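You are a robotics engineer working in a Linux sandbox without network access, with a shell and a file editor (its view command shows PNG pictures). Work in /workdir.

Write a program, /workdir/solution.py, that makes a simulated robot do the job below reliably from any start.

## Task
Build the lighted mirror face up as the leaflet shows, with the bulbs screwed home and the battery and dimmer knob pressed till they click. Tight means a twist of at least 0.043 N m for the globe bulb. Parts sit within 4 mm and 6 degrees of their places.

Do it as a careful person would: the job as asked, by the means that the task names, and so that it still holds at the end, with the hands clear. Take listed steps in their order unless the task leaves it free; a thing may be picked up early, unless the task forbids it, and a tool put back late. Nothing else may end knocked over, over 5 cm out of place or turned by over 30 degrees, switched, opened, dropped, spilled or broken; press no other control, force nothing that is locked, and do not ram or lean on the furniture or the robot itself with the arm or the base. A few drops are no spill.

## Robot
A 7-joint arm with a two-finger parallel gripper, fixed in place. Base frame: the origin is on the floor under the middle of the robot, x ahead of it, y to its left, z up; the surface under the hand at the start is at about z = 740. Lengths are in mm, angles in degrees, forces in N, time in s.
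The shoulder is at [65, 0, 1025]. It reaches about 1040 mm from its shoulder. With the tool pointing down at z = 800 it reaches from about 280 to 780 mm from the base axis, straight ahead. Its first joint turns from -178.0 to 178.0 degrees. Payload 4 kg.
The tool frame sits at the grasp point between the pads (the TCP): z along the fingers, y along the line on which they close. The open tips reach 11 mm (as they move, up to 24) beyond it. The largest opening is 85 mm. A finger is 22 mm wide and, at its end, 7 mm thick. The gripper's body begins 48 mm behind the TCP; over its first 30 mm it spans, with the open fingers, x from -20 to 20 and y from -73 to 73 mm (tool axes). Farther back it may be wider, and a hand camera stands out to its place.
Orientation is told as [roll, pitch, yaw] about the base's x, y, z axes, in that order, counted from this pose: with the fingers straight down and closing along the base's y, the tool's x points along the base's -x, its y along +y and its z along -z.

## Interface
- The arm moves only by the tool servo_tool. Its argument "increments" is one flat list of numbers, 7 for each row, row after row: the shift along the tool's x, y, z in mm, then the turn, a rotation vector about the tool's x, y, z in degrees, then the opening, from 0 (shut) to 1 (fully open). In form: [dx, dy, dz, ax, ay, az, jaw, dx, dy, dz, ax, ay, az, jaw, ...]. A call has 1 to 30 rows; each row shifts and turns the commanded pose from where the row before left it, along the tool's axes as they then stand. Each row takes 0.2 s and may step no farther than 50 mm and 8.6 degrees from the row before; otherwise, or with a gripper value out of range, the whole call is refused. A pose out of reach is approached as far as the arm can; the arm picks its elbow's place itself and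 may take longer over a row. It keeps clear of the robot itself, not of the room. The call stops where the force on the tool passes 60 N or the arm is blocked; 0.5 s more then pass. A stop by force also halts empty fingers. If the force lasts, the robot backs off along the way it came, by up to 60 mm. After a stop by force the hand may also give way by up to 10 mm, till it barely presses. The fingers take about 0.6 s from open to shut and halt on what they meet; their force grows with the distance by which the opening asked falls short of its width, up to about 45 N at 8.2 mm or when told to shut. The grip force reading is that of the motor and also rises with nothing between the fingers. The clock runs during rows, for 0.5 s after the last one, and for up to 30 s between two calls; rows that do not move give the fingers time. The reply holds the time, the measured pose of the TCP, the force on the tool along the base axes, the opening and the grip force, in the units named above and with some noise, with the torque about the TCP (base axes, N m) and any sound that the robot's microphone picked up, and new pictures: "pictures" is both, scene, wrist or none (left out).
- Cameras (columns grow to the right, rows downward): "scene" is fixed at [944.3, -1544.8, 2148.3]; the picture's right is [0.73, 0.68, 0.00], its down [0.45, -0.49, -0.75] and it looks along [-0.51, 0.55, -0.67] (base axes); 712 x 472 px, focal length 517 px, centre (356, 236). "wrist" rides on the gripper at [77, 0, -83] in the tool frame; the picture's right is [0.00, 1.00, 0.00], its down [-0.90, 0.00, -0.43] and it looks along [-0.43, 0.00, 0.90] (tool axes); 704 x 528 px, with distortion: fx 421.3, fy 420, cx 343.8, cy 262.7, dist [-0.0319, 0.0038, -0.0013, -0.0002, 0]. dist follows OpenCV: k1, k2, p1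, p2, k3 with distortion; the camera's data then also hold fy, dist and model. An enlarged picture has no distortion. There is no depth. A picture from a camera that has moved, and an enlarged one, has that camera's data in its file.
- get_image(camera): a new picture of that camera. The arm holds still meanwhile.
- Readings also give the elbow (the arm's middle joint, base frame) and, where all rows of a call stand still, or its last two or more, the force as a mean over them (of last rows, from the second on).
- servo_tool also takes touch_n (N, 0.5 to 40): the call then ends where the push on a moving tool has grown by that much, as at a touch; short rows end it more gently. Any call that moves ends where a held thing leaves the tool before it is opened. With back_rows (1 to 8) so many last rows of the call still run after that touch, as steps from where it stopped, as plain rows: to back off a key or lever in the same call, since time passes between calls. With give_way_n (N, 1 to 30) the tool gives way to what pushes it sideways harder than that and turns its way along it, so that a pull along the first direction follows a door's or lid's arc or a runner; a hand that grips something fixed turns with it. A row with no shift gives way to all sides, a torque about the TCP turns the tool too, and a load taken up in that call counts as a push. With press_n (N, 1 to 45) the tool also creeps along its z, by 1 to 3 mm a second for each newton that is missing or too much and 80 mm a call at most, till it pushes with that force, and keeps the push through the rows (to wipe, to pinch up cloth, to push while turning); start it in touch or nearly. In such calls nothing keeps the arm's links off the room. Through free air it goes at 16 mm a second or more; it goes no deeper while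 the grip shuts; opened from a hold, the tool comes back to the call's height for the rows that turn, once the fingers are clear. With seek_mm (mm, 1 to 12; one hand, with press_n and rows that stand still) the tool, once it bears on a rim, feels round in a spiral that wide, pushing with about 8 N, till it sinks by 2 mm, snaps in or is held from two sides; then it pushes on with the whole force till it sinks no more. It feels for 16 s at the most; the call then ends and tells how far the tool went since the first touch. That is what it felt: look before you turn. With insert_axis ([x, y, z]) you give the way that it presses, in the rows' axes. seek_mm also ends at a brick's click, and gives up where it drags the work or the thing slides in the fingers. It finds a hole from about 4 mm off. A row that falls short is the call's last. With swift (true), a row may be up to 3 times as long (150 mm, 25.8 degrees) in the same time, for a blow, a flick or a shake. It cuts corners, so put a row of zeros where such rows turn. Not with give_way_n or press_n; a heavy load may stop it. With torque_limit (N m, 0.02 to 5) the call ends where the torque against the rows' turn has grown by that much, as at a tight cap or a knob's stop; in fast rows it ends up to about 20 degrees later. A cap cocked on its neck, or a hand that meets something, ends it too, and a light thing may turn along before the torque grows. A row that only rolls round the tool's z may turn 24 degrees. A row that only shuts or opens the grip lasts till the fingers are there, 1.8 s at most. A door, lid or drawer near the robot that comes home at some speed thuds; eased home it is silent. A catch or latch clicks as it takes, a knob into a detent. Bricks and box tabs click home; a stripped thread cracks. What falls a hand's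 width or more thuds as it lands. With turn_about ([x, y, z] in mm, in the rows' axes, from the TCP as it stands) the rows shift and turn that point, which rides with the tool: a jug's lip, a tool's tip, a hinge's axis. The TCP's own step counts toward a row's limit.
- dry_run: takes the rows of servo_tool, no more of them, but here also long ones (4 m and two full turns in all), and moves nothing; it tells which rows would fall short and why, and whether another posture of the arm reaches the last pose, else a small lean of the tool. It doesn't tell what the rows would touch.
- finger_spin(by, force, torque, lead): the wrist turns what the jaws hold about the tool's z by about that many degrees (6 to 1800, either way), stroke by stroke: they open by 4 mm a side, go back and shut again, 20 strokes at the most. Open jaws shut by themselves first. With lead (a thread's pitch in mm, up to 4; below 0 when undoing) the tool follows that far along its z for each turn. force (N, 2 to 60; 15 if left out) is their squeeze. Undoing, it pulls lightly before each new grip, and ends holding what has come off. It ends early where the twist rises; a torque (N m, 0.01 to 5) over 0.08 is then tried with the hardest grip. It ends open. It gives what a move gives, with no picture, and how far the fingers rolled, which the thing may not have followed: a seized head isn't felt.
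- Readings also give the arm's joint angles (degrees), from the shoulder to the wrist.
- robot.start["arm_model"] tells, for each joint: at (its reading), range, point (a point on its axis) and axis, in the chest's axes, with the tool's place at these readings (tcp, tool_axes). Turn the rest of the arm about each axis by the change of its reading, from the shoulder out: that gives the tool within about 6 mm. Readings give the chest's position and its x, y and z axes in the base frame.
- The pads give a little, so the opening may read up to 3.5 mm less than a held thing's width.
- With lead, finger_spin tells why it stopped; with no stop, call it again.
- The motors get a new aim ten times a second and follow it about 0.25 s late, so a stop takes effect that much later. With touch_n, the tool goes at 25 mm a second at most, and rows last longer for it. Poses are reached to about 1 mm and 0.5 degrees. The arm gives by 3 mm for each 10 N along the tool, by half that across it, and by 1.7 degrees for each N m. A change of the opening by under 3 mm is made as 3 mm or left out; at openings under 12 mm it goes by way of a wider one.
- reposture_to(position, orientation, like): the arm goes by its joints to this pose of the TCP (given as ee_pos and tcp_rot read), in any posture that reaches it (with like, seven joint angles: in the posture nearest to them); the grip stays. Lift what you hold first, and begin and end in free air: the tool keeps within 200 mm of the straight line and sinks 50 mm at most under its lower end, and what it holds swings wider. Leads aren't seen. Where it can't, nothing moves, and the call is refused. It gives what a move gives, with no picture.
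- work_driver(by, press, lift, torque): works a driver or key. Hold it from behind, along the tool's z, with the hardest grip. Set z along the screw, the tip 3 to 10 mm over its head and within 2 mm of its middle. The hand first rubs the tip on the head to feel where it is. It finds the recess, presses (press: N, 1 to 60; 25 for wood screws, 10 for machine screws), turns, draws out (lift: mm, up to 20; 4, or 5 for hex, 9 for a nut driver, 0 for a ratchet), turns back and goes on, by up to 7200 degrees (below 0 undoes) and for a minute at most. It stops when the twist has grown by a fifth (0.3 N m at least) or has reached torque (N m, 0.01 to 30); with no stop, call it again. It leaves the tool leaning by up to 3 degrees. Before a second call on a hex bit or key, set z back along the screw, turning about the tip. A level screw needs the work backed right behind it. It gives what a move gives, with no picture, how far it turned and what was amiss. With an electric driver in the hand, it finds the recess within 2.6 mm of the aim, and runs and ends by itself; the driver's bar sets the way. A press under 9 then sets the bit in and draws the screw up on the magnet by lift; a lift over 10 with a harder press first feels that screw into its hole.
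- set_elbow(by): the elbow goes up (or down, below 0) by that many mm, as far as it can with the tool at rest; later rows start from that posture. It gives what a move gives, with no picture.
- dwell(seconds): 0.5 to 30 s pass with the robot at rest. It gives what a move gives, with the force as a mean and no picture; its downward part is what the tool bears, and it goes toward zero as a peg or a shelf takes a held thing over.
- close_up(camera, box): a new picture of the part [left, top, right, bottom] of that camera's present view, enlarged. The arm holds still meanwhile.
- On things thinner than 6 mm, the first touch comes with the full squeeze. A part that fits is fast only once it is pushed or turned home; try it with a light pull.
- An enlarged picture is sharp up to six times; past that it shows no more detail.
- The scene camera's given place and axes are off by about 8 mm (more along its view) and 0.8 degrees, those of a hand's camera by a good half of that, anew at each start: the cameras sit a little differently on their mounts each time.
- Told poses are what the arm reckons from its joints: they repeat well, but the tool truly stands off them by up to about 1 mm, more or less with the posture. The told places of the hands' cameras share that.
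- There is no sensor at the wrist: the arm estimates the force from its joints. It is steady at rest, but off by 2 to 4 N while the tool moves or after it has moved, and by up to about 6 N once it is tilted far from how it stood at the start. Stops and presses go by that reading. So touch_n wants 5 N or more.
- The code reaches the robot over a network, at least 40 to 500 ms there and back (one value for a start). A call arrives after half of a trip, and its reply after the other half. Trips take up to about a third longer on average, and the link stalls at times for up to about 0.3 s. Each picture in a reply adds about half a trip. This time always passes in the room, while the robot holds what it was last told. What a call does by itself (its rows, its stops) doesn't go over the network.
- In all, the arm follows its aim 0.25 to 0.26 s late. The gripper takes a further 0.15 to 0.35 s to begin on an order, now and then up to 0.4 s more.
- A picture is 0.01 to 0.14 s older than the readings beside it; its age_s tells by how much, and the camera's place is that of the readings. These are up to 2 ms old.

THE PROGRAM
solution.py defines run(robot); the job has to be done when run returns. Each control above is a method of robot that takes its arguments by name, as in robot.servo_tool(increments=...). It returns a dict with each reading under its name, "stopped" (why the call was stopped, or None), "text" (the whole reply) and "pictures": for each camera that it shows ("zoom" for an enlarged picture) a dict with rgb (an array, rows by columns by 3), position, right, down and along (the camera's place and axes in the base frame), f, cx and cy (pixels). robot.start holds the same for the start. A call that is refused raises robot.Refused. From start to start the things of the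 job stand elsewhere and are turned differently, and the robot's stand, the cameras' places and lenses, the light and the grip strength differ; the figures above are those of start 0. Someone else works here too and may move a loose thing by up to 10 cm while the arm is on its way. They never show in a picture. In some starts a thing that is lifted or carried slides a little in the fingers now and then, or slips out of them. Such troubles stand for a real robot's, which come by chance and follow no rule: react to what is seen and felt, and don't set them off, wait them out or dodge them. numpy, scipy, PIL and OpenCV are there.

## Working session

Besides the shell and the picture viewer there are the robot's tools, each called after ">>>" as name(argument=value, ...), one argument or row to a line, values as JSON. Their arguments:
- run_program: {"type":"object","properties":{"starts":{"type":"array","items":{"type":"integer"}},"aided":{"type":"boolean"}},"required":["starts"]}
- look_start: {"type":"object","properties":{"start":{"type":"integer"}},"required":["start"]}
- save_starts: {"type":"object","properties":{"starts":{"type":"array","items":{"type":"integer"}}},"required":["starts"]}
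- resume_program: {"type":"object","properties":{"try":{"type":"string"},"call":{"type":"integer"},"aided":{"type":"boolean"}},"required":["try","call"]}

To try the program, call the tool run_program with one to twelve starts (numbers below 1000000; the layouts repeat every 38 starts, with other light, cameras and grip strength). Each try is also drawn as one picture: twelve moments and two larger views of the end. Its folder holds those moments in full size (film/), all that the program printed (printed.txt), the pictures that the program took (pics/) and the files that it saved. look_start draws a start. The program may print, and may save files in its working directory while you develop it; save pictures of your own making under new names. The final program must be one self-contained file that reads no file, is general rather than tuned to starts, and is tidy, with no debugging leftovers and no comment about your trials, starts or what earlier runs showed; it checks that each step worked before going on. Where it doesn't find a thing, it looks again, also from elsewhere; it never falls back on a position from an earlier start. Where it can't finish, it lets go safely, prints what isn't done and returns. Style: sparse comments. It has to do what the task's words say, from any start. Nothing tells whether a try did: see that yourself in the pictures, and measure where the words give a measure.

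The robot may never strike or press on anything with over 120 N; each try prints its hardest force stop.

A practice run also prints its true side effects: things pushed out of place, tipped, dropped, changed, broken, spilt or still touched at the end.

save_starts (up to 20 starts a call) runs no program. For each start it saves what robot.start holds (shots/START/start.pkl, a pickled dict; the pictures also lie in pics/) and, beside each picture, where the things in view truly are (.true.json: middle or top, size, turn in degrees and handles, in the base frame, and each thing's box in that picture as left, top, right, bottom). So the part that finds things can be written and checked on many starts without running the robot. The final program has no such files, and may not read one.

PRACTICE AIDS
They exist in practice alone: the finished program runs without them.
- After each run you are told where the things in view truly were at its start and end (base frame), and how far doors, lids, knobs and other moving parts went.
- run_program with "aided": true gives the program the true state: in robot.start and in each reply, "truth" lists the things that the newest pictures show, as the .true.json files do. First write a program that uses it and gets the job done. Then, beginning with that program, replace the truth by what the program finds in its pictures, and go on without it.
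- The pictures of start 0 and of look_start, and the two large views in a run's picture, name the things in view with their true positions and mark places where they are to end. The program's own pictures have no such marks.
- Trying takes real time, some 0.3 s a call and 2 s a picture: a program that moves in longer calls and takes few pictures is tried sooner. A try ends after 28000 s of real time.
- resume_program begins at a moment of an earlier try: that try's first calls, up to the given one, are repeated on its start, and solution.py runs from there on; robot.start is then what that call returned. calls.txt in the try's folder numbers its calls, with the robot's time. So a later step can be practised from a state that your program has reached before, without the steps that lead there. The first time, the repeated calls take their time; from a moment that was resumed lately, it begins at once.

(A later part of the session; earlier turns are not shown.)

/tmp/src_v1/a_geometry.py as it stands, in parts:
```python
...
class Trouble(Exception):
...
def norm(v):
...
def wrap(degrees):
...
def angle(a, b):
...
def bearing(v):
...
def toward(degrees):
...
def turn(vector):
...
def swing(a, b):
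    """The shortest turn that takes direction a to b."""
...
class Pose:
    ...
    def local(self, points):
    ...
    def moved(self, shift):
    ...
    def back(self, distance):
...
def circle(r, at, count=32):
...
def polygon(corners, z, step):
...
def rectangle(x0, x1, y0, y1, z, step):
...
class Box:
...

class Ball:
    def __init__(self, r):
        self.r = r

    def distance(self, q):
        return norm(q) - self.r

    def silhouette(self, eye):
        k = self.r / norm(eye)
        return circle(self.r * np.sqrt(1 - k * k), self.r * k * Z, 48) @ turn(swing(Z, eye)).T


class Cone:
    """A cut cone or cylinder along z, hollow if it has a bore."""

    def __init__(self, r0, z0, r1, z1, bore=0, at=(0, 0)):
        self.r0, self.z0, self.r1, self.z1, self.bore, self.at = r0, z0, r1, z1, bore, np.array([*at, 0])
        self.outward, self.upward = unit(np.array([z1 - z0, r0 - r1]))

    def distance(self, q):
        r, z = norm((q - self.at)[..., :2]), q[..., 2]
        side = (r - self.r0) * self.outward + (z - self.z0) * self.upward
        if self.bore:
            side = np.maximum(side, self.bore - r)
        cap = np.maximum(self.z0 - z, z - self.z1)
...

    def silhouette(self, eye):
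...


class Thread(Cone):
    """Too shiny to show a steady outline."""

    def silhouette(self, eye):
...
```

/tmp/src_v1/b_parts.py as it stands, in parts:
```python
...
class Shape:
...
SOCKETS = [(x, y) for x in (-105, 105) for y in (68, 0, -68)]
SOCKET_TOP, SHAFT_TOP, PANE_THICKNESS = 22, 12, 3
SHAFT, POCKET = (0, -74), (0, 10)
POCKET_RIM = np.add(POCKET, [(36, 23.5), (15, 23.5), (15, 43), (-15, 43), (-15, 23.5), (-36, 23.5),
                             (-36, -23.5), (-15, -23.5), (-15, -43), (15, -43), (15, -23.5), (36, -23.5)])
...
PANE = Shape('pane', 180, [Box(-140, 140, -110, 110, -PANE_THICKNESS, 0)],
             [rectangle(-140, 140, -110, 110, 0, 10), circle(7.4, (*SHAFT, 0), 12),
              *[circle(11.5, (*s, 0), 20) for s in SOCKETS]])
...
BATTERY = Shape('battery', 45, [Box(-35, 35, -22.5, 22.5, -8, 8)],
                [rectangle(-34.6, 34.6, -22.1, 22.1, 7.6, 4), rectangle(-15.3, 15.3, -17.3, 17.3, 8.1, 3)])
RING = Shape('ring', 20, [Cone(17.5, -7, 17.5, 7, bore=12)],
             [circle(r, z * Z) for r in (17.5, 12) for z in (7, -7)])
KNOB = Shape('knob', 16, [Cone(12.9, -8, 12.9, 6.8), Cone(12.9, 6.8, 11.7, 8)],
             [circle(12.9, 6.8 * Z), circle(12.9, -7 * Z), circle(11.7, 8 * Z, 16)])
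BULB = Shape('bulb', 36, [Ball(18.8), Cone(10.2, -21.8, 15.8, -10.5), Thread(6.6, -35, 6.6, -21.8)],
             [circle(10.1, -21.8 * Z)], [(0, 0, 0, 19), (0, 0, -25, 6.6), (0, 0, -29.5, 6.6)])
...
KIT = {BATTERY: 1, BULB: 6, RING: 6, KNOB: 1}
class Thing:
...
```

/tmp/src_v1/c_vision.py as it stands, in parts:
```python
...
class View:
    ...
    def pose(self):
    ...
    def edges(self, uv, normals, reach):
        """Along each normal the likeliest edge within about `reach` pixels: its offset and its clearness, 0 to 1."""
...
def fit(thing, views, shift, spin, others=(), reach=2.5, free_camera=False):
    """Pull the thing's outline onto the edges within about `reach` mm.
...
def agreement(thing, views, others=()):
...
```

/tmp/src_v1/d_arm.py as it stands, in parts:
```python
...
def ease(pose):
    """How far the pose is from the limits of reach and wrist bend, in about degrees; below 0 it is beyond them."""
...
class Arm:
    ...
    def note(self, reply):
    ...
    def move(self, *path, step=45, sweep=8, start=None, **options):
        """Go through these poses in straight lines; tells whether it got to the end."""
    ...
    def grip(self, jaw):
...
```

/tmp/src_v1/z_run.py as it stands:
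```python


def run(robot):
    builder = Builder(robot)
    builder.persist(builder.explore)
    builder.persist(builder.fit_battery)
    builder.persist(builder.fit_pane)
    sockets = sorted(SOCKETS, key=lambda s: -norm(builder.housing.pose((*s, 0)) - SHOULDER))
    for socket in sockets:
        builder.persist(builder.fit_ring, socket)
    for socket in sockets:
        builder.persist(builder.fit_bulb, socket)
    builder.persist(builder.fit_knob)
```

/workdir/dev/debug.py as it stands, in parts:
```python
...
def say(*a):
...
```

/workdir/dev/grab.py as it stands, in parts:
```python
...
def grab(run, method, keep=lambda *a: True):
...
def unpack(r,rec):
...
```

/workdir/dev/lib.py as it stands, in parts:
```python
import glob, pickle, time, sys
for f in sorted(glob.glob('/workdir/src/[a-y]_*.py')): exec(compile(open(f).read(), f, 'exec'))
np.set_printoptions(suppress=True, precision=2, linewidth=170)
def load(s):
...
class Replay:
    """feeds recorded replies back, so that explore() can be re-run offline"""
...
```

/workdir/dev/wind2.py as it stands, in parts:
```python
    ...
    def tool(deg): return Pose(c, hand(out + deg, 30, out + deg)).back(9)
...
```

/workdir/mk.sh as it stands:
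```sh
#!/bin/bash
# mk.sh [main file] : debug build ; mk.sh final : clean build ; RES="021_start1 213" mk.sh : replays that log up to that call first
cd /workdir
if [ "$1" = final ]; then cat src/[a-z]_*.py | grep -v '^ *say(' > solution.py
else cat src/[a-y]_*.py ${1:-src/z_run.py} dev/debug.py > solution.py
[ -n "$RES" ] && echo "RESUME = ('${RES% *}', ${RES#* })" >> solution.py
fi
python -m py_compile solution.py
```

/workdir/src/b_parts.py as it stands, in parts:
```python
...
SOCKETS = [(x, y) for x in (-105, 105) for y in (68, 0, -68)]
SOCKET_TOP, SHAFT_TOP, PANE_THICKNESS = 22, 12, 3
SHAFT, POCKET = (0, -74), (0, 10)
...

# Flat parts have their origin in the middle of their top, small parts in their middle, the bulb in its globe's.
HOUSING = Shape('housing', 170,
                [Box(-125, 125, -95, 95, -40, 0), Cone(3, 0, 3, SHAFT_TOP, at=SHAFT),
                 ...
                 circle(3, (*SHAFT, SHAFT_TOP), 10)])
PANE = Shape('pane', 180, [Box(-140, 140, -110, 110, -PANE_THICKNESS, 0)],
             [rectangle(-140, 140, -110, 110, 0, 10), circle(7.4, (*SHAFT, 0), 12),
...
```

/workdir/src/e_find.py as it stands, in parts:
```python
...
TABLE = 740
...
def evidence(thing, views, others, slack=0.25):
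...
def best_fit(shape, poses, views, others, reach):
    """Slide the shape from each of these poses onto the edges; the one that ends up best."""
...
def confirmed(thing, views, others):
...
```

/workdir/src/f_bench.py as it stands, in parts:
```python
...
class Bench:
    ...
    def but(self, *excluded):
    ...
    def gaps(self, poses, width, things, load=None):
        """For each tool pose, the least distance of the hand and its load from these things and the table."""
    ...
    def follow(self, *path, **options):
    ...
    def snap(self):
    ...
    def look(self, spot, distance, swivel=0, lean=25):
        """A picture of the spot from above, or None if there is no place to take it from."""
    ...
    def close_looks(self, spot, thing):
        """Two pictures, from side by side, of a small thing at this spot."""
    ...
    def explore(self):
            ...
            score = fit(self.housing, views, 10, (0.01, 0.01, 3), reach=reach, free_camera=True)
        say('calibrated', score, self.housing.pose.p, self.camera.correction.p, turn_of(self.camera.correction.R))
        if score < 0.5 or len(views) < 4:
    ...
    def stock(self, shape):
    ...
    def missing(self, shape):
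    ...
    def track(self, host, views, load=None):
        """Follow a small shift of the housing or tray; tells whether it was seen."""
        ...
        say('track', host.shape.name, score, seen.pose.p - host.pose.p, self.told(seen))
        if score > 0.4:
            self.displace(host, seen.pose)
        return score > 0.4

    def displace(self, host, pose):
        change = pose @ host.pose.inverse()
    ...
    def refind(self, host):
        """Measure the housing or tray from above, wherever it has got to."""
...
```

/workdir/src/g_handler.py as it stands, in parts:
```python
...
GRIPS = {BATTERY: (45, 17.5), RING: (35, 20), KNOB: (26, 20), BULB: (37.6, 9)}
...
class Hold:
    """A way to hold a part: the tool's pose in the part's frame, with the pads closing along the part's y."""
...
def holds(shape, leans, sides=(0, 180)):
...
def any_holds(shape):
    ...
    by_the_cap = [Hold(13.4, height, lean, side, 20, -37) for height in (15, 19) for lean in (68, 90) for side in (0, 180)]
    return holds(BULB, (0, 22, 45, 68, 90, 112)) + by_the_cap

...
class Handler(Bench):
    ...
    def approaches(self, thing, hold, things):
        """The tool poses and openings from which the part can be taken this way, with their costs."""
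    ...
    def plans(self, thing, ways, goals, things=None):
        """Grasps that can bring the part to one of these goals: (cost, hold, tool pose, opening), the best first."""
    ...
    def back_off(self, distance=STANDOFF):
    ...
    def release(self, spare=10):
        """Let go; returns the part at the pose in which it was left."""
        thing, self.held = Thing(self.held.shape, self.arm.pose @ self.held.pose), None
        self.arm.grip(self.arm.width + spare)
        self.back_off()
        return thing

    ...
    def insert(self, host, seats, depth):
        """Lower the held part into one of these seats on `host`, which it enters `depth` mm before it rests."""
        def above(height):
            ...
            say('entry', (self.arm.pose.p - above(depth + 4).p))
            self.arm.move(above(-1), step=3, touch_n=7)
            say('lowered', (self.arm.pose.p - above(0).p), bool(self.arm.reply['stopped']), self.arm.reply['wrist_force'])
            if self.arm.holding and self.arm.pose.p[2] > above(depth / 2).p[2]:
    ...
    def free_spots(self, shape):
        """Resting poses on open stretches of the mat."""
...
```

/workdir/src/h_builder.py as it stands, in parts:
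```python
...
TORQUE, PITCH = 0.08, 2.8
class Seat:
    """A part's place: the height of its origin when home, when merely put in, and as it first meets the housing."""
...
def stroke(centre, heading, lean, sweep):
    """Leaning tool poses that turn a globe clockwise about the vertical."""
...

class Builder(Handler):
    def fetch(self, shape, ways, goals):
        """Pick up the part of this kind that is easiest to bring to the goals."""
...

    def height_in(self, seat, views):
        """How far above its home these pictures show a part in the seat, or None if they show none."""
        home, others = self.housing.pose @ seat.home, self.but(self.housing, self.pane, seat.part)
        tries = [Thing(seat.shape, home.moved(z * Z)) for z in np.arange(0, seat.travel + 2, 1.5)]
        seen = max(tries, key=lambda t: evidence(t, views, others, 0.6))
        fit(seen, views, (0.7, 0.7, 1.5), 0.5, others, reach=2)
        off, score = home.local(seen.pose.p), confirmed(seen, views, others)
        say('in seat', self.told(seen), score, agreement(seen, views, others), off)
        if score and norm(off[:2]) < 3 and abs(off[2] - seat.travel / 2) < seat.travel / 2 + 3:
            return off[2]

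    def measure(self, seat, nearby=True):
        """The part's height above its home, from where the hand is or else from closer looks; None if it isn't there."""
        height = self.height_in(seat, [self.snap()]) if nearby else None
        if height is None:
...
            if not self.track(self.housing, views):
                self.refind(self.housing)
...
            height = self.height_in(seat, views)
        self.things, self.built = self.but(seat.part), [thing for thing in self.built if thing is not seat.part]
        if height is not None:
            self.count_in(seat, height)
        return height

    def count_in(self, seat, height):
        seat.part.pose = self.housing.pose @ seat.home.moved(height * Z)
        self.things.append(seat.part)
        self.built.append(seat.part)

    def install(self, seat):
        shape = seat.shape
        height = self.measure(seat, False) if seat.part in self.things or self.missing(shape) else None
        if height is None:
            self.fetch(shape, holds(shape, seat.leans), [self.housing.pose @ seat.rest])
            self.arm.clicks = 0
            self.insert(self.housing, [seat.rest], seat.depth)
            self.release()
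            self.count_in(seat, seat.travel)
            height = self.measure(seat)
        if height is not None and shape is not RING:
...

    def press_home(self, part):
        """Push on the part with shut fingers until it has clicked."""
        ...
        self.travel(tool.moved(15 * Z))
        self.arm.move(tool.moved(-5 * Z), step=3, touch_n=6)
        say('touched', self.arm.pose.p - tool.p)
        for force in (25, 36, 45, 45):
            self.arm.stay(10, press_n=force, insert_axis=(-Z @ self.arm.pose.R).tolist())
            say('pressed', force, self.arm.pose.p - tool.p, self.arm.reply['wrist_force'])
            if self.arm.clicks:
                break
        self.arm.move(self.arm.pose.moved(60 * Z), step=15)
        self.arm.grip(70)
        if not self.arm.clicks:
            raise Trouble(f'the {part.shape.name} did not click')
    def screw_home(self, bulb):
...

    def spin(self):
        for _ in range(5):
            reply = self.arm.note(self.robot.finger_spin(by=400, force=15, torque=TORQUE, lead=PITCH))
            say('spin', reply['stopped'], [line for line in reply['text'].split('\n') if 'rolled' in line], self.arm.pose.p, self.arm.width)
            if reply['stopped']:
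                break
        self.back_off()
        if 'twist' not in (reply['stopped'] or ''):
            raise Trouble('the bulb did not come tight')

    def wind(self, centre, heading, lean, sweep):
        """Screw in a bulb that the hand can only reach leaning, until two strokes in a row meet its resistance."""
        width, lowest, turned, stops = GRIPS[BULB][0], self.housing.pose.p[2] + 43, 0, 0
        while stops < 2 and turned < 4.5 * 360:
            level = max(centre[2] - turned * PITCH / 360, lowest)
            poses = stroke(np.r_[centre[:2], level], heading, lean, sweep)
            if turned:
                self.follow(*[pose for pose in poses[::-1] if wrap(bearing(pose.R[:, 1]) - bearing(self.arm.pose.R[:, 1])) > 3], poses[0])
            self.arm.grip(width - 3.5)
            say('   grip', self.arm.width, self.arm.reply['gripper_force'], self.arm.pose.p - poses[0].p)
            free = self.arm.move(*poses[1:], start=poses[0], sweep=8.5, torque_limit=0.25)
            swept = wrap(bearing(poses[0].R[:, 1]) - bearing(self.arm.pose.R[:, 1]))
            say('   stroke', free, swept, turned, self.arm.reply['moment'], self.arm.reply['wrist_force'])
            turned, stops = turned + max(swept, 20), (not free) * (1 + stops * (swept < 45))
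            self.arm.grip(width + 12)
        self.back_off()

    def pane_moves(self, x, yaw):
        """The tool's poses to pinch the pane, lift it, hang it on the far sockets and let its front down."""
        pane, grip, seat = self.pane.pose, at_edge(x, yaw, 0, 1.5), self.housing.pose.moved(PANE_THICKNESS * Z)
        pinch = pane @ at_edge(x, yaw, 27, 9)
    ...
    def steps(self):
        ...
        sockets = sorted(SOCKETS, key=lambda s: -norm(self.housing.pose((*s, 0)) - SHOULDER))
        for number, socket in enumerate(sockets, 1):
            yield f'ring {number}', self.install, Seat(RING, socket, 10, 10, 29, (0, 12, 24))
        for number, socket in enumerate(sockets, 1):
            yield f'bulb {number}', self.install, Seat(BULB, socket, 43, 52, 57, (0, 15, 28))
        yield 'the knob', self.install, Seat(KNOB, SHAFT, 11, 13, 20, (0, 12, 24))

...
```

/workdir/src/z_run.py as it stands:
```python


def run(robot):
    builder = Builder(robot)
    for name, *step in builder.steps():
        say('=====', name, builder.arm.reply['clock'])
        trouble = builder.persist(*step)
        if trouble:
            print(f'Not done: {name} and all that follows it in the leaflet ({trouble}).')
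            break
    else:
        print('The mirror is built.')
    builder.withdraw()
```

```bash
cd /workdir; cut -c1-420 runs/025_start1/log.txt; python dev/calls.py 025_start1 1 9
```

```text
[1]    true [355.5 349.4 833.5] [-0.8, 1.8, 1.7] [([330.0, 471.0, 777.0], 0), ([329.0, 472.0, 787.0], 0), ([404.0, 396.0, 796.0], 0), ([304.0, 593.0, 796.0], 0), ([208.0, 498.0, 796.0], 0), ([453.0, 445.0, 796.0], 0), ([356.0, 349.0, 819.0], 0), ([256.0, 545.0, 796.0], 0)]
[3]    true [355.6 349.6 812.1] [-2.2, 0.1, 7.0] [([330.0, 471.0, 777.0], 0), ([329.0, 472.0, 787.0], 0), ([404.0, 396.0, 796.0], 0), ([304.0, 593.0, 796.0], 0), ([208.0, 498.0, 796.0], 0), ([453.0, 445.0, 796.0], 0), ([356.0, 349.0, 798.0], 0), ([256.0, 545.0, 796.0], 0)]
[4] STOPPED stopped in row 1: the force on the tool passed its limit at 60 N (the readings are from after the stop); the commanded pose is now the measured one
[5]    true [355.8 350.  812. ] [-0.2, 1.7, -0.3] [([331.0, 473.0, 777.0], 0), ([331.0, 475.0, 787.0], 0), ([407.0, 400.0, 796.0], 0), ([303.0, 596.0, 796.0], 0), ([207.0, 498.0, 796.0], 0), ([453.0, 448.0, 796.0], 0), ([358.0, 351.0, 796.0], 0), ([255.0, 547.0, 796.0], 0)]
[7]    true [355.1 349.7 858.1] [-0.7, 1.6, 0.1] [([330.0, 473.0, 777.0], 0), ([330.0, 474.0, 787.0], 0), ([406.0, 400.0, 796.0], 0), ([303.0, 595.0, 796.0], 0), ([207.0, 498.0, 796.0], 0), ([453.0, 447.0, 796.0], 0), ([357.0, 351.0, 796.0], 0), ([255.0, 547.0, 796.0], 0)]
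[9]    true [355.2 350.4 918.1] [0.7, 1.2, 0.2] [([330.0, 473.0, 777.0], 0), ([330.0, 474.0, 787.0], 0), ([406.0, 400.0, 796.0], 0), ([303.0, 595.0, 796.0], 0), ([207.0, 498.0, 796.0], 0), ([453.0, 447.0, 796.0], 0), ([357.0, 351.0, 796.0], 0), ([255.0, 547.0, 796.0], 0)]
[9] real time 25.07 cpu 0.66
1 get_image ['run', 'run'] 
2 servo_tool ['_run_code', '<module>', 'run'] 9 {'touch_n': 7} 293.2 [355.6, 349.6, 812.1] [0.1, -0.9, -45.3] F [-2.2, 0.1, 7.0] M [-0.17, -0.15, 0.23] w 34.1  [] 
3 get_image ['run', 'run'] 
4 servo_tool ['_run_code', '<module>', 'run'] 1 {} 294.6 [355.8, 350.0, 812.0] [0.3, -0.8, -45.3] F [-0.2, 1.7, -0.3] M [-0.13, -0.02, 0.1] w 43.9 stopped in row 1: the force on the tool passed its limit at 60 N (the  [] 
5 get_image ['run', 'run'] 
6 servo_tool ['_run_code', '<module>', 'run'] 3 {} 296.0 [355.1, 349.7, 858.1] [0.0, -1.0, -45.3] F [-0.7, 1.6, 0.1] M [0.02, -0.1, -0.05] w 44.7  [] 
7 get_image ['run', 'run'] 
8 servo_tool ['run', 'run', 'move'] 2 {} 297.3 [355.2, 350.4, 918.1] [0.0, -0.9, -45.3] F [0.7, 1.2, 0.2] M [-0.23, 0.04, -0.05] w 44.7  [] 
9 get_image ['run', 'run'] 
```

```bash
cd /workdir
cat > dev/ed.py <<'EOF'
def sub(path, old, new):
    path='/workdir/src/'+path
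    s=open(path).read(); assert s.count(old)==1,(path,old[:70],s.count(old)); open(path,'w').write(s.replace(old,new))
def between(path, a, b, new):
    path='/workdir/src/'+path
    s=open(path).read(); assert s.count(a)==1,(a,s.count(a)); i=s.index(a); j=s.index(b,i+1) if b else len(s); open(path,'w').write(s[:i]+new+s[j:])
A,B,C,D,E,F,G,H='a_geometry.py b_parts.py c_vision.py d_arm.py e_find.py f_bench.py g_handler.py h_builder.py'.split()
EOF
python - <<'EOF'
exec(open('/workdir/dev/ed.py').read())
between(A,'class Ball:','class Cone:','''class Hollowed(Box):
    def __init__(self, body, *holes):
        self.body, self.holes = body, holes

    def distance(self, q):
        return np.max([self.body.distance(q), *[-hole.distance(q) for hole in self.holes]], axis=0)


class Ball:
    def __init__(self, r, at=(0, 0, 0)):
        self.r, self.at = r, np.array(at)

    def distance(self, q):
        return norm(q - self.at) - self.r

    def silhouette(self, eye):
        k = self.r / norm(eye - self.at)
        return circle(self.r * np.sqrt(1 - k * k), self.r * k * Z, 48) @ turn(swing(Z, eye - self.at)).T + [self.at, 0 * Z]


''')
sub(A,'''

class Thread(Cone):''','''
class Thread(Cone):''')
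between(B,"HOUSING = Shape('housing'","PANE = Shape(","HOUSING = housing_with(())\n")
sub(B,'''# Flat parts have their origin''','''
def housing_with(bulbs):
    """The housing with bulbs home in these sockets."""
    body = Hollowed(Box(-125, 125, -95, 95, -40, 0), Box(-36, 36, -13.5, 33.5, -18, 9), Box(-15, 15, -33, 53, -14, 9))
    sockets = [Cone(10.5, 0, 10.5, SOCKET_TOP, at=s) for s in SOCKETS]
    rims = [circle(r, (*s, z), 16) for s in SOCKETS if s not in bulbs for r, z in ((10.5, 0), (10.1, 21.9), (7.85, 22.2))]
    return Shape('housing', 170,
                 [body, Cone(3, 0, 3, SHAFT_TOP, at=SHAFT), *sockets, *[Ball(18.8, (*s, GLOBE_HOME)) for s in bulbs]],
                 [rectangle(-125, 125, -95, 95, 0, 14), polygon(POCKET_RIM, 0, 7), circle(3, (*SHAFT, SHAFT_TOP), 10), *rims])


# Flat parts have their origin''')
sub(B,"SOCKET_TOP, SHAFT_TOP, PANE_THICKNESS = 22, 12, 3","SOCKET_TOP, SHAFT_TOP, GLOBE_HOME, PANE_THICKNESS = 22, 12, 44, 3")
sub(F,'''        say('calibrated',''','''        if abs(self.housing.pose.p[2] - 46 - TABLE) < 3:
            self.housing.pose.p[2] = TABLE + 46
            for reach in (4, 2):
                score = fit(self.housing, views, (2, 2, 0.01), (0.01, 0.01, 1), reach=reach, free_camera=True)
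        say('calibrated',''')
between(F,"        if score > 0.4:\n            self.displace(host, seen.pose)","    def displace",'''        sure = score > 0.42 + 0.04 * norm(seen.pose(host.shape.edges[:, 0]) - host.pose(host.shape.edges[:, 0])).max().clip(0, 3)
        if sure:
            self.displace(host, seen.pose)
        return sure

''')
sub(G,'''            self.arm.move(above(-1), step=3, touch_n=7)
''','''            short = np.clip(3.5 - self.gaps([above(0)], self.arm.width, self.things)[0], 0, depth / 3)
            self.arm.move(above(short - 1), step=3, touch_n=7)
''')
sub(G,'''        thing, self.held = Thing(self.held.shape, self.arm.pose @ self.held.pose), None
''','''        thing, self.held = Thing(self.held.shape, self.arm.pose @ self.held.pose), None
        if self.gaps([self.arm.pose], self.arm.width, self.things) < 2:
            self.arm.move(self.arm.pose.moved(3 * Z))
''')
sub(G,'''    return holds(BULB, (0, 22, 45, 68, 90, 112)) + by_the_cap''','''    return holds(BULB, (0, 22, 45, 68, 90, 112)) + holds(BULB, (45, 68, 90), (28, -28, 152, -152)) + by_the_cap''')
between(H,"        self.arm.move(tool.moved(-5 * Z), step=3, touch_n=6)","        self.arm.move(self.arm.pose.moved(60",'''        self.arm.move(tool.moved(-5 * Z), step=3, touch_n=6)
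        say('touched', self.arm.pose.p - tool.p)
        aim, unloaded = self.arm.pose, self.arm.reply['wrist_force'][2]
        for advance in (6, 3, 3, *[1.5] * 14):
            aim, start = aim.moved(-advance * Z), aim
            pushed, force = self.arm.move(aim, step=2, start=start), self.arm.reply['wrist_force'][2]
            say('   pressed', self.arm.pose.p - tool.p, self.arm.reply['wrist_force'])
            if not pushed or force > (20 if self.arm.clicks else 51):
                break
''')
sub(H,"aim, unloaded = self.arm.pose, self.arm.reply['wrist_force'][2]","aim = self.arm.pose")
between(H,"    def spin(self):","    def pane_moves",'''    def spin(self):
        stops = 0
        for _ in range(7):
            reply = self.arm.note(self.robot.finger_spin(by=400, force=15, torque=TORQUE, lead=PITCH))
            say('spin', reply['stopped'], reply['fingers rolled'], self.arm.pose.p, self.arm.width)
            stops = ('twist' in (reply['stopped'] or '')) * (1 + stops * (reply['fingers rolled'] < 60))
            if stops == 2:
                break
        self.back_off()
        if stops < 2:
            raise Trouble('the bulb did not come tight')

    def wind(self, centre, heading, lean, sweep):
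        """Screw in a bulb that the hand can only reach leaning, until two strokes in a row meet its resistance."""
        width, lowest, turned, stops, aim = GRIPS[BULB][0], self.housing.pose.p[2] + GLOBE_HOME, 0, 0, None
        while stops < 2 and turned < 4 * 360:
            poses = stroke(np.r_[centre[:2], max(centre[2] - turned * PITCH / 360, lowest)], heading, lean, sweep)
            if aim:
                self.follow(*[pose for pose in poses[:0:-1] if rolled(pose, aim) > 3], poses[0], start=aim)
            self.arm.grip(width - 3.5)
            say('   grip', self.arm.width, self.arm.reply['gripper_force'], self.arm.pose.p - poses[0].p)
            free = self.arm.move(*poses[1:], start=poses[0], torque_limit=0.25)
            aim = poses[-1] if free else self.arm.pose
            say('   stroke', free, rolled(poses[0], aim), turned, self.arm.reply['moment'], self.arm.reply['wrist_force'])
            turned += max(rolled(poses[0], aim), 20)
            stops = (not free) * (1 + stops * (rolled(poses[0], aim) < 45))
            self.arm.grip(width + 12)
        self.back_off()

''')
sub(H,'''class Builder(Handler):''','''def rolled(a, b):
    """How far the hand turns clockwise from pose a to pose b."""
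    return wrap(bearing(a.R[:, 1]) - bearing(b.R[:, 1]))


class Builder(Handler):''')
between(H,"    def height_in(self","    def press_home",'''    def height_in(self, seat, views):
        """How far above its home these pictures show a part in the seat, or None if they show none."""
        home, others = self.housing.pose @ seat.home, self.but(seat.part)
        tries = [Thing(seat.shape, home.moved(z * Z)) for z in np.arange(0, seat.travel + 2, 1.5)]
        seen = max(tries, key=lambda t: evidence(t, views, others, 0.6))
        score = fit(seen, views, (0.7, 0.7, 1.5), 0.5, others, reach=2)
        if seat.shape in (BATTERY, KNOB):
            score = confirmed(seen, views, others)
        off = home.local(seen.pose.p)
        say('in seat', self.told(seen), score, agreement(seen, views, others), off)
        if score > 0.45 and norm(off[:2]) < 3 and abs(off[2] - seat.travel / 2) < seat.travel / 2 + 3:
            return off[2]

    def measure(self, seat, view):
        """The part's height above its home, from this picture or else from closer looks; None if it isn't there."""
        height = view and self.height_in(seat, [view])
        if height is None:
            views = self.close_looks(self.housing.pose(seat.rest.p + 12 * Z), seat.part)
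            if not self.track(self.housing, views):
                self.refind(self.housing)
                views = self.close_looks(self.housing.pose(seat.rest.p + 12 * Z), seat.part)
            height = self.height_in(seat, views)
        self.things, self.built = self.but(seat.part), [thing for thing in self.built if thing is not seat.part]
        if height is not None:
            self.count_in(seat, height)
        elif seat.shape is RING:
            self.find_cocked(seat, views)
        return height

    def find_cocked(self, seat, views):
        """Count a ring that hangs askew on its socket among the loose parts."""
        top = self.housing.pose(seat.home.p + 12 * Z)
        poses = [Pose(top, turn(tilt * toward(way))) for tilt in (18, 36) for way in range(0, 360, 30)]
        ring = Thing(RING, best_fit(RING, [*poses, Pose(top + 7 * Z)], views, self.things, 9))
        say('cocked', self.told(ring), agreement(ring, views, self.things))
        if agreement(ring, views, self.things) > 0.5:
            self.things.append(ring)
            self.loose.append(ring)

    def count_in(self, seat, height):
        seat.part.pose = self.housing.pose @ seat.home.moved(height * Z)
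        self.things.append(seat.part)
        self.built.append(seat.part)

    def install(self, seat):
        shape, height = seat.shape, None
        if seat.part in self.things or self.missing(shape):
            height = self.measure(seat, self.look(self.housing.pose(seat.rest.p), 230))
        if height is None:
            self.fetch(shape, holds(shape, seat.leans), [self.housing.pose @ seat.rest])
            self.arm.clicks = 0
            self.insert(self.housing, [seat.rest], seat.depth)
            self.release()
            self.count_in(seat, seat.travel)
            height = self.measure(seat, self.snap())
        if height is not None and shape is not RING:
            self.screw_home(seat.part) if shape is BULB else self.press_home(seat.part)
            height = self.measure(seat, self.snap())
        if height is None:
            self.dropped = True
            raise Trouble(f'the {shape.name} is not in its place')
        if height > 2.5:
            raise Trouble(f'the {shape.name} is not home')

    def fit_bulb(self, seat, ring, done):
        if seat.part not in self.things:
            self.install(ring)
        self.install(seat)
        self.housing.shape = housing_with(done)

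''')
between(H,"        for number, socket in enumerate(sockets, 1):\n            yield f'ring","        yield 'the knob'",'''        rings = [Seat(RING, socket, 10, 10, 29, (0, 12, 24)) for socket in sockets]
        for i, ring in enumerate(rings):
            yield f'ring {i + 1}', self.install, ring
        for i, ring in enumerate(rings):
            yield f'bulb {i + 1}', self.fit_bulb, Seat(BULB, sockets[i], GLOBE_HOME, 52.5, 57.5, (0, 15, 28)), ring, sockets[:i + 1]
''')
EOF
cat > /tmp/t12.py <<'EOF'
__name__='x'; exec(open('/workdir/dev/grab.py').read())
r=Replay('024_start24'); R=pickle.load(open('/workdir/data/grab_024_start24_track.pkl','rb'))
Bench.told=lambda s,t:''
for k in (2,-1):
    th,args,vs=unpack(r,R[k]); b=Builder.__new__(Builder); b.things=th; b.table=739.6; b.housing=th[0]; b.tray=th[1]; b.frame=Pose(th[0].pose.p-46*Z,th[0].pose.R)
    b.loose=[t for t in th if t.shape in KIT and t.pose.p[2]<790]; b.pane=[t for t in th if t.shape is PANE][0]
    bulb=min(b.stock(BULB),key=lambda t:norm(b.frame.local(t.pose.p)-(157,-53,25)))
    print(b.frame.local(bulb.pose.p), bulb.pose.R[:,2]@b.frame.R, [(t.shape.name,b.frame.local(t.pose.p).round()) for t in b.loose])
    for things in (b.but(bulb),b.but(bulb,b.pane)):
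        t=time.time(); n=[(round(angle(h.tool.R[:,2],-Z)),len(b.approaches(bulb,h,things))) for h in any_holds(BULB)]; print([x for x in n if x[1]],time.time()-t)
        P=b.plans(bulb,any_holds(BULB),b.free_spots(BULB),things); print(len(P),[(round(p[0],1),p[3]) for p in P[:3]],time.time()-t)
EOF
python /tmp/t12.py
```

```text
[156.49 -53.17  24.96] [-0.11 -0.93  0.35] [('bulb', array([156., -53.,  25.])), ('bulb', array([374., -59.,  25.])), ('bulb', array([299., 212.,  19.])), ('bulb', array([255.,   0.,  43.])), ('bulb', array([254.,  71.,  43.])), ('bulb', array([325.,   0.,  44.])), ('ring', array([ 369., -158.,   13.])), ('ring', array([ 253., -138.,   13.])), ('ring', array([411.,  23.,  13.])), ('ring', array([  82., -163.,   13.])), ('ring', array([223., -76.,  13.])), ('ring', array([313., -96.,  13.])), ('knob', array([-122., -171.,   14.])), ('battery', array([ 0., 10., 35.]))]
[] 1.5259568691253662
0 [] 3.063887357711792
[] 1.4488375186920166
0 [] 2.90459942817688
[153.87 -62.41  24.67] [-0.13 -0.94  0.35] [('bulb', array([154., -62.,  25.])), ('knob', array([-128., -178.,   14.])), ('battery', array([ 0., 10., 35.]))]
[] 1.5249598026275635
0 [] 3.045200824737549
[] 1.4163622856140137
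0 [] 2.849730968475342
```

```bash
cd /workdir; cat > /tmp/t13.py <<'EOF'
exec(open('/tmp/t12.py').read().split('for k in')[0])
th,args,vs=unpack(r,R[2]); b=Builder.__new__(Builder); b.things=th; b.table=739.6; b.housing=th[0]; b.tray=th[1]; b.frame=Pose(th[0].pose.p-46*Z,th[0].pose.R)
b.loose=[t for t in th if t.shape in KIT and t.pose.p[2]<790]; b.pane=[t for t in th if t.shape is PANE][0]
bulb=min(b.stock(BULB),key=lambda t:norm(b.frame.local(t.pose.p)-(157,-53,25)))
things=b.but(bulb,b.pane); res=[]
for lean in (22,45,68,90,112):
  for side in (0,28,-28,180,152,-152):
    for up in (0,3,6,9):
      for off in (0,3,-3):
        h=Hold(37.6,9+up,lean,side,0)
        tools=[bulb.pose@Pose(R=turn(a*Z))@h.tool@Pose((0,off,0)) for a in range(0,360,8)]
        tools=[t for t in tools if t.R[2,2]<-.4]
        if not tools: continue
        g0=np.minimum(b.gaps(tools,37.6,things),b.gaps(tools,45.6,[*things,bulb]))
        g=np.min([b.gaps([t.back(d).moved(4*Z) for t in tools],45.6,things) for d in (0,14,30)],0)
        res+=[(min(a,c),a,c,lean,side,up,off,t.R[:,2]@b.frame.R,ease(t)) for a,c,t in zip(g0,g,tools)]
for x in sorted(res,key=lambda x:-x[0])[:14]: print(np.array(x[:7]),x[7],round(x[8]))
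EOF
python /tmp/t13.py
```

```text
[  3.14   3.14   3.93  68.   -28.     9.     0.  ] [-0.37  0.1  -0.92] 64
[  3.14   3.14   3.93  68.   152.     9.     0.  ] [-0.37  0.1  -0.92] 64
[  2.97   2.97   3.65 112.   -28.     9.     0.  ] [-0.57 -0.56 -0.6 ] -42
[  2.94   2.94   2.94  90.   -28.     9.     0.  ] [-0.45 -0.27 -0.85] 9
[  2.94   2.94   2.94  90.   152.     9.     0.  ] [-0.45 -0.27 -0.85] 9
[  2.36   2.36   2.36  68.   -28.     9.     0.  ] [-0.26  0.07 -0.96] 63
[  2.36   2.36   2.36  68.   152.     9.     0.  ] [-0.26  0.07 -0.96] 63
[  2.02   2.02   2.02 112.   -28.     9.     0.  ] [-0.45 -0.6  -0.66] -45
[  1.79   1.79   4.78  90.   -28.     9.     0.  ] [-0.57 -0.23 -0.79] 13
[  1.71   1.71   1.71  45.   -28.     9.     0.  ] [-0.05  0.43 -0.9 ] 105
[  1.71   1.71   1.71  45.   152.     9.     0.  ] [-0.05  0.43 -0.9 ] 105
[  1.64   1.64   1.64  90.   -28.     9.     0.  ] [-0.32 -0.3  -0.9 ] 6
[  1.64   1.64   1.64  90.   152.     9.     0.  ] [-0.32 -0.3  -0.9 ] 6
[  1.6   1.6   1.6  90.  -28.    6.    0. ] [-0.45 -0.27 -0.85] 10
```

```bash
cd /workdir; tail -1 runs/024_start1/log.txt; tail -1 runs/024_start24/log.txt; ls -la --time-style=full-iso runs/024_start1 runs/024_start24 | cut -c30-; ps aux --sort=-%cpu | head -5 | cut -c1-200; free -m
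python - <<'EOF'
exec(open('/workdir/dev/ed.py').read())
between(G,"def holds(shape","def spun",'''def holds(shape, leans, sides=(0, 180), ups=(0, 2.5)):
    width, height = GRIPS[shape]
    return [Hold(width, height + up, lean, side, lean / 6 + up / 2 + 2 * (shape is BULB and side == 0 and lean > 0))
            for lean in leans for side in sides for up in ups + (6,) * (shape is BULB)]


def any_holds(shape):
    if shape is not BULB:
        return holds(shape, (0, 12, 24))
    askew = holds(BULB, (45, 68, 90), (0, 180, 28, -28, 152, -152), (9,))
    by_the_cap = [Hold(13.4, height, lean, side, 20, -37) for height in (15, 19) for lean in (68, 90) for side in (0, 180)]
    return holds(BULB, (0, 22, 45, 68, 90, 112)) + askew + by_the_cap


''')
EOF
python /tmp/t12.py | cut -c1-200; ./mk.sh
```

```text
[594] real time 877.4 cpu 96.1
[632] real time 2291.63 cpu 65.09


 4096 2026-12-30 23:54:20.598936829 +0000 .
 4096 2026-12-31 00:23:35.607000973 +0000 ..
26263 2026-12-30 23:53:58.974936038 +0000 calls.pkl
12978 1970-01-01 00:00:00.000000000 +0000 calls.txt
 4096 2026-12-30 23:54:20.554936827 +0000 film
14130 1970-01-01 00:00:00.000000000 +0000 film.png
23360 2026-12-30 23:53:58.878936035 +0000 log.txt
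12288 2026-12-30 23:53:56.959810528 +0000 pics
   91 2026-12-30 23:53:37.110935239 +0000 printed.txt
76954 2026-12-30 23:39:20.505775578 +0000 solution.py



 4096 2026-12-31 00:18:02.410988795 +0000 .
 4096 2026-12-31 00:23:35.607000973 +0000 ..
36951 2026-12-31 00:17:33.134987725 +0000 calls.pkl
14181 1970-01-01 00:00:00.000000000 +0000 calls.txt
 4096 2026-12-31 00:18:02.362988793 +0000 film
34712 1970-01-01 00:00:00.000000000 +0000 film.png
24560 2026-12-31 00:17:33.107588089 +0000 log.txt
12288 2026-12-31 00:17:16.489658119 +0000 pics
   81 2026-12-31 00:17:32.134987688 +0000 printed.txt
76954 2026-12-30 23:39:20.689570347 +0000 solution.py
USER       PID %CPU %MEM    VSZ   RSS TTY      STAT START   TIME COMMAND
root      3361  0.2  0.0      0     0 ?        I    Dec30   0:14 [kdamond.0]
root         1  0.1  0.3  65100 13164 ?        S<Ll Dec30   0:48 /process_api --firecracker-init --addr 0.0.0.0:2024 --max-ws-buffer-size 32768 --block-local-connections --log-vsock-port 5002 --contro
root      3998  0.0  0.0      0     0 ?        I    Dec30   0:00 [kworker/1:1-virtio_vsock]
               total        used        free      shared  buff/cache   available
Mem:            3984         325        3514          13         367        3659
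Swap:              0           0           0
[156.49 -53.17  24.96] [-0.11 -0.93  0.35] [('bulb', array([156., -53.,  25.])), ('bulb', array([374., -59.,  25.])), ('bulb', array([299., 212.,  19.])), ('bulb', array([255.,   0.,  43.])), ('bulb',
[] 1.3181383609771729
0 [] 2.6511640548706055
[(45, 1), (45, 1), (45, 1), (68, 1), (68, 2), (68, 2), (90, 2)] 1.248183250427246
10 [(np.float64(5.1), 45.6), (np.float64(5.3), 45.6), (np.float64(6.4), 45.6)] 2.6962945461273193
[153.87 -62.41  24.67] [-0.13 -0.94  0.35] [('bulb', array([154., -62.,  25.])), ('knob', array([-128., -178.,   14.])), ('battery', array([ 0., 10., 35.]))]
[] 1.2283306121826172
0 [] 2.488110065460205
[(68, 1), (68, 1), (90, 1), (90, 1)] 1.2099928855895996
4 [(np.float64(6.8), 45.6), (np.float64(10.5), 45.6), (np.float64(13.8), 45.6)] 2.527787446975708
```

>>> run_program(
  starts=[2,33,22,36],
  aided=true,
)

```text
start 2: the program ran to its end; ended at 868 s after 637 calls; force stops 1, the hardest at 60 N; side effects: none; picture: runs/026_start2/film.png
truly, at the start (base frame, mm): mirror housing middle [365.0, 506.0, 777.0], turned -45.0 degrees; mirror pane middle [139.0, 697.0, 771.0], turned -45.0 degrees; trim ring middle [671.0, 233.0, 753.0], turned 86.0 degrees; trim ring middle [494.0, 278.0, 753.0], turned -45.0 degrees; trim ring middle [573.0, 221.0, 753.0], turned 122.0 degrees; trim ring middle [434.0, 149.0, 747.0], turned 71.0 degrees; trim ring middle [397.0, 242.0, 753.0], turned 48.0 degrees; trim ring middle [543.0, 157.0, 753.0], turned -136.0 degrees; battery pack middle [334.0, 280.0, 754.0], turned -122.0 degrees; globe bulb middle [424.0, 364.0, 762.0], turned -135.0 degrees; globe bulb middle [487.0, 202.0, 762.0], turned 122.0 degrees; globe bulb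 middle [595.0, 276.0, 775.0], turned -45.0 degrees; globe bulb middle [701.0, 389.0, 756.0], turned -64.0 degrees; globe bulb middle [595.0, 375.0, 775.0], turned -45.0 degrees; globe bulb middle [644.0, 326.0, 775.0], turned -45.0 degrees; black dimmer knob middle [131.0, 513.0, 754.0], turned 4.0 degrees
truly, at the end (base frame, mm): mirror housing middle [365.0, 507.0, 777.0], turned -45.0 degrees; mirror pane middle [139.0, 697.0, 771.0], turned -45.0 degrees; trim ring middle [671.0, 233.0, 753.0], turned 86.0 degrees; trim ring middle [494.0, 278.0, 753.0], turned -45.0 degrees; trim ring middle [574.0, 221.0, 753.0], turned 122.0 degrees; trim ring middle [434.0, 149.0, 747.0], turned 71.0 degrees; trim ring middle [526.0, 229.0, 753.0], turned 109.0 degrees; trim ring middle [543.0, 157.0, 753.0], turned -136.0 degrees; battery pack middle [373.0, 514.0, 776.0], turned -45.0 degrees; globe bulb middle [425.0, 364.0, 762.0], turned -134.0 degrees; globe bulb middle [487.0, 202.0, 762.0], turned 122.0 degrees; globe bulb middle [595.0, 277.0, 775.0], turned -45.0 degrees; globe bulb middle [701.0, 389.0, 756.0], turned -64.0 degrees; globe bulb middle [595.0, 376.0, 775.0], turned -45.0 degrees; globe bulb middle [644.0, 326.0, 775.0], turned -45.0 degrees; black dimmer knob middle [428.0, 244.0, 754.0], turned -1.0 degrees
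Not done: the pane and all that follows it in the leaflet (no way to bring the pane).

start 33: the program ran to its end; ended at 1176 s after 420 calls; force stops 0; side effects: none; picture: runs/026_start33/film.png
truly, at the start (base frame, mm): mirror housing middle [400.0, 471.0, 777.0], turned -45.0 degrees; mirror pane middle [174.0, 662.0, 771.0], turned -45.0 degrees; trim ring middle [482.0, 291.0, 753.0], turned -45.0 degrees; trim ring middle [689.0, 227.0, 753.0], turned 169.0 degrees; trim ring middle [596.0, 131.0, 753.0], turned 153.0 degrees; trim ring middle [411.0, 174.0, 750.0], turned 151.0 degrees; trim ring middle [501.0, 192.0, 753.0], turned 113.0 degrees; trim ring middle [530.0, 146.0, 753.0], turned -45.0 degrees; battery pack middle [378.0, 256.0, 754.0], turned -28.0 degrees; globe bulb middle [531.0, 340.0, 775.0], turned -45.0 degrees; globe bulb middle [581.0, 291.0, 775.0], turned -45.0 degrees; globe bulb middle [593.0, 218.0, 766.0], turned -100.0 degrees; globe bulb middle [544.0, 403.0, 765.0], turned 131.0 degrees; globe bulb middle [668.0, 441.0, 756.0], turned -61.0 degrees; globe bulb middle [807.0, 257.0, 757.0], turned 129.0 degrees; project board middle [375.0, 446.0, 755.0], turned -45.0 degrees
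truly, at the end (base frame, mm): mirror housing middle [401.0, 472.0, 777.0], turned -45.0 degrees; mirror pane middle [400.0, 472.0, 787.0], turned -45.0 degrees; trim ring middle [475.0, 397.0, 796.0], turned 105.0 degrees; trim ring middle [427.0, 350.0, 796.0], turned 170.0 degrees; trim ring middle [279.0, 497.0, 796.0], turned -72.0 degrees; trim ring middle [375.0, 595.0, 796.0], turned -164.0 degrees; trim ring middle [523.0, 445.0, 796.0], turned -37.0 degrees; trim ring middle [326.0, 546.0, 796.0], turned -30.0 degrees; globe bulb middle [374.0, 594.0, 821.0], turned -44.0 degrees; globe bulb middle [523.0, 446.0, 821.0], turned -89.0 degrees; globe bulb middle [326.0, 546.0, 821.0], turned 139.0 degrees; globe bulb middle [545.0, 404.0, 765.0], turned 131.0 degrees; globe bulb middle [668.0, 441.0, 756.0], turned -61.0 degrees; globe bulb middle [475.0, 398.0, 821.0], turned 65.0 degrees; black dimmer knob middle [204.0, 468.0, 754.0], turned -49.0 degrees; project board middle [376.0, 446.0, 755.0], turned -45.0 degrees
Not done: bulb 5 and all that follows it in the leaflet (no way to take a bulb).

start 22: the program ran to its end; ended at 981 s after 689 calls; force stops 0; side effects: none; picture: runs/026_start22/film.png
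truly, at the start (base frame, mm): mirror housing middle [365.0, 365.0, 777.0], turned -45.0 degrees; mirror pane middle [139.0, 556.0, 771.0], turned -45.0 degrees; trim ring middle [406.0, 41.0, 750.0], turned 153.0 degrees; trim ring middle [566.0, 33.0, 753.0], turned -152.0 degrees; trim ring middle [523.0, 86.0, 753.0], turned 53.0 degrees; trim ring middle [317.0, 128.0, 750.0], turned -129.0 degrees; trim ring middle [455.0, 163.0, 753.0], turned -46.0 degrees; trim ring middle [494.0, 40.0, 753.0], turned -45.0 degrees; battery pack middle [231.0, 288.0, 754.0], turned 41.0 degrees; globe bulb middle [355.0, 91.0, 756.0], turned 143.0 degrees; globe bulb middle [545.0, 185.0, 775.0], turned -45.0 degrees; globe bulb middle [595.0, 135.0, 775.0], turned -45.0 degrees; globe bulb middle [564.0, 315.0, 762.0], turned 160.0 degrees; globe bulb middle [595.0, 234.0, 775.0], turned -45.0 degrees; globe bulb middle [675.0, 162.0, 762.0], turned -152.0 degrees; black dimmer knob middle [108.0, 364.0, 754.0], turned -59.0 degrees
truly, at the end (base frame, mm): mirror housing middle [365.0, 365.0, 777.0], turned -45.0 degrees; mirror pane middle [139.0, 556.0, 771.0], turned -45.0 degrees; trim ring middle [406.0, 41.0, 750.0], turned 153.0 degrees; trim ring middle [566.0, 33.0, 753.0], turned -151.0 degrees; trim ring middle [523.0, 86.0, 753.0], turned 53.0 degrees; trim ring middle [443.0, 88.0, 753.0], turned 141.0 degrees; trim ring middle [455.0, 163.0, 753.0], turned -46.0 degrees; trim ring middle [494.0, 40.0, 753.0], turned -45.0 degrees; battery pack middle [372.0, 373.0, 776.0], turned 135.0 degrees; globe bulb middle [355.0, 91.0, 756.0], turned 143.0 degrees; globe bulb middle [545.0, 185.0, 775.0], turned -45.0 degrees; globe bulb middle [595.0, 135.0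, 775.0], turned -45.0 degrees; globe bulb middle [564.0, 315.0, 762.0], turned 163.0 degrees; globe bulb middle [595.0, 234.0, 775.0], turned -45.0 degrees; globe bulb middle [675.0, 162.0, 762.0], turned -160.0 degrees; black dimmer knob middle [401.0, 131.0, 754.0], turned -12.0 degrees
Not done: the pane and all that follows it in the leaflet (no way to bring the pane).

start 36: the program ran to its end; ended at 936 s after 621 calls; force stops 0; side effects: none; picture: runs/026_start36/film.png
truly, at the start (base frame, mm): mirror housing middle [398.0, 542.0, 777.0], turned -46.0 degrees; mirror pane middle [175.0, 737.0, 771.0], turned -46.0 degrees; trim ring middle [476.0, 361.0, 753.0], turned -46.0 degrees; trim ring middle [523.0, 312.0, 753.0], turned -46.0 degrees; trim ring middle [559.0, 173.0, 753.0], turned 169.0 degrees; trim ring middle [400.0, 280.0, 753.0], turned 66.0 degrees; trim ring middle [492.0, 256.0, 753.0], turned 50.0 degrees; trim ring middle [522.0, 215.0, 753.0], turned -46.0 degrees; battery pack middle [124.0, 582.0, 754.0], turned -129.0 degrees; globe bulb middle [527.0, 409.0, 775.0], turned -46.0 degrees; globe bulb middle [575.0, 359.0, 775.0], turned -46.0 degrees; globe bulb middle [624.0, 308.0, 775.0], turned -46.0 degrees; globe bulb middle [729.0, 445.0, 756.0], turned -20.0 degrees; globe bulb middle [590.0, 266.0, 762.0], turned 112.0 degrees; globe bulb middle [701.0, 319.0, 762.0], turned -140.0 degrees; black dimmer knob middle [211.0, 464.0, 753.0], turned 146.0 degrees
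truly, at the end (base frame, mm): mirror housing middle [398.0, 543.0, 777.0], turned -46.0 degrees; mirror pane middle [176.0, 737.0, 771.0], turned -45.0 degrees; trim ring middle [486.0, 336.0, 753.0], turned 104.0 degrees; trim ring middle [523.0, 312.0, 753.0], turned -46.0 degrees; trim ring middle [559.0, 173.0, 753.0], turned 169.0 degrees; trim ring middle [442.0, 294.0, 753.0], turned 105.0 degrees; trim ring middle [492.0, 256.0, 753.0], turned 50.0 degrees; trim ring middle [522.0, 216.0, 753.0], turned -46.0 degrees; battery pack middle [406.0, 550.0, 776.0], turned -46.0 degrees; globe bulb middle [527.0, 409.0, 775.0], turned -46.0 degrees; globe bulb middle [575.0, 359.0, 775.0], turned -46.0 degrees; globe bulb middle [624.0, 309.0, 775.0], turned -46.0 degrees; globe bulb middle [729.0, 445.0, 756.0], turned -20.0 degrees; globe bulb middle [587.0, 265.0, 762.0], turned 135.0 degrees; globe bulb middle [703.0, 318.0, 762.0], turned -117.0 degrees; black dimmer knob middle [611.0, 207.0, 754.0], turned 43.0 degrees
Not done: the pane and all that follows it in the leaflet (no way to bring the pane).
```

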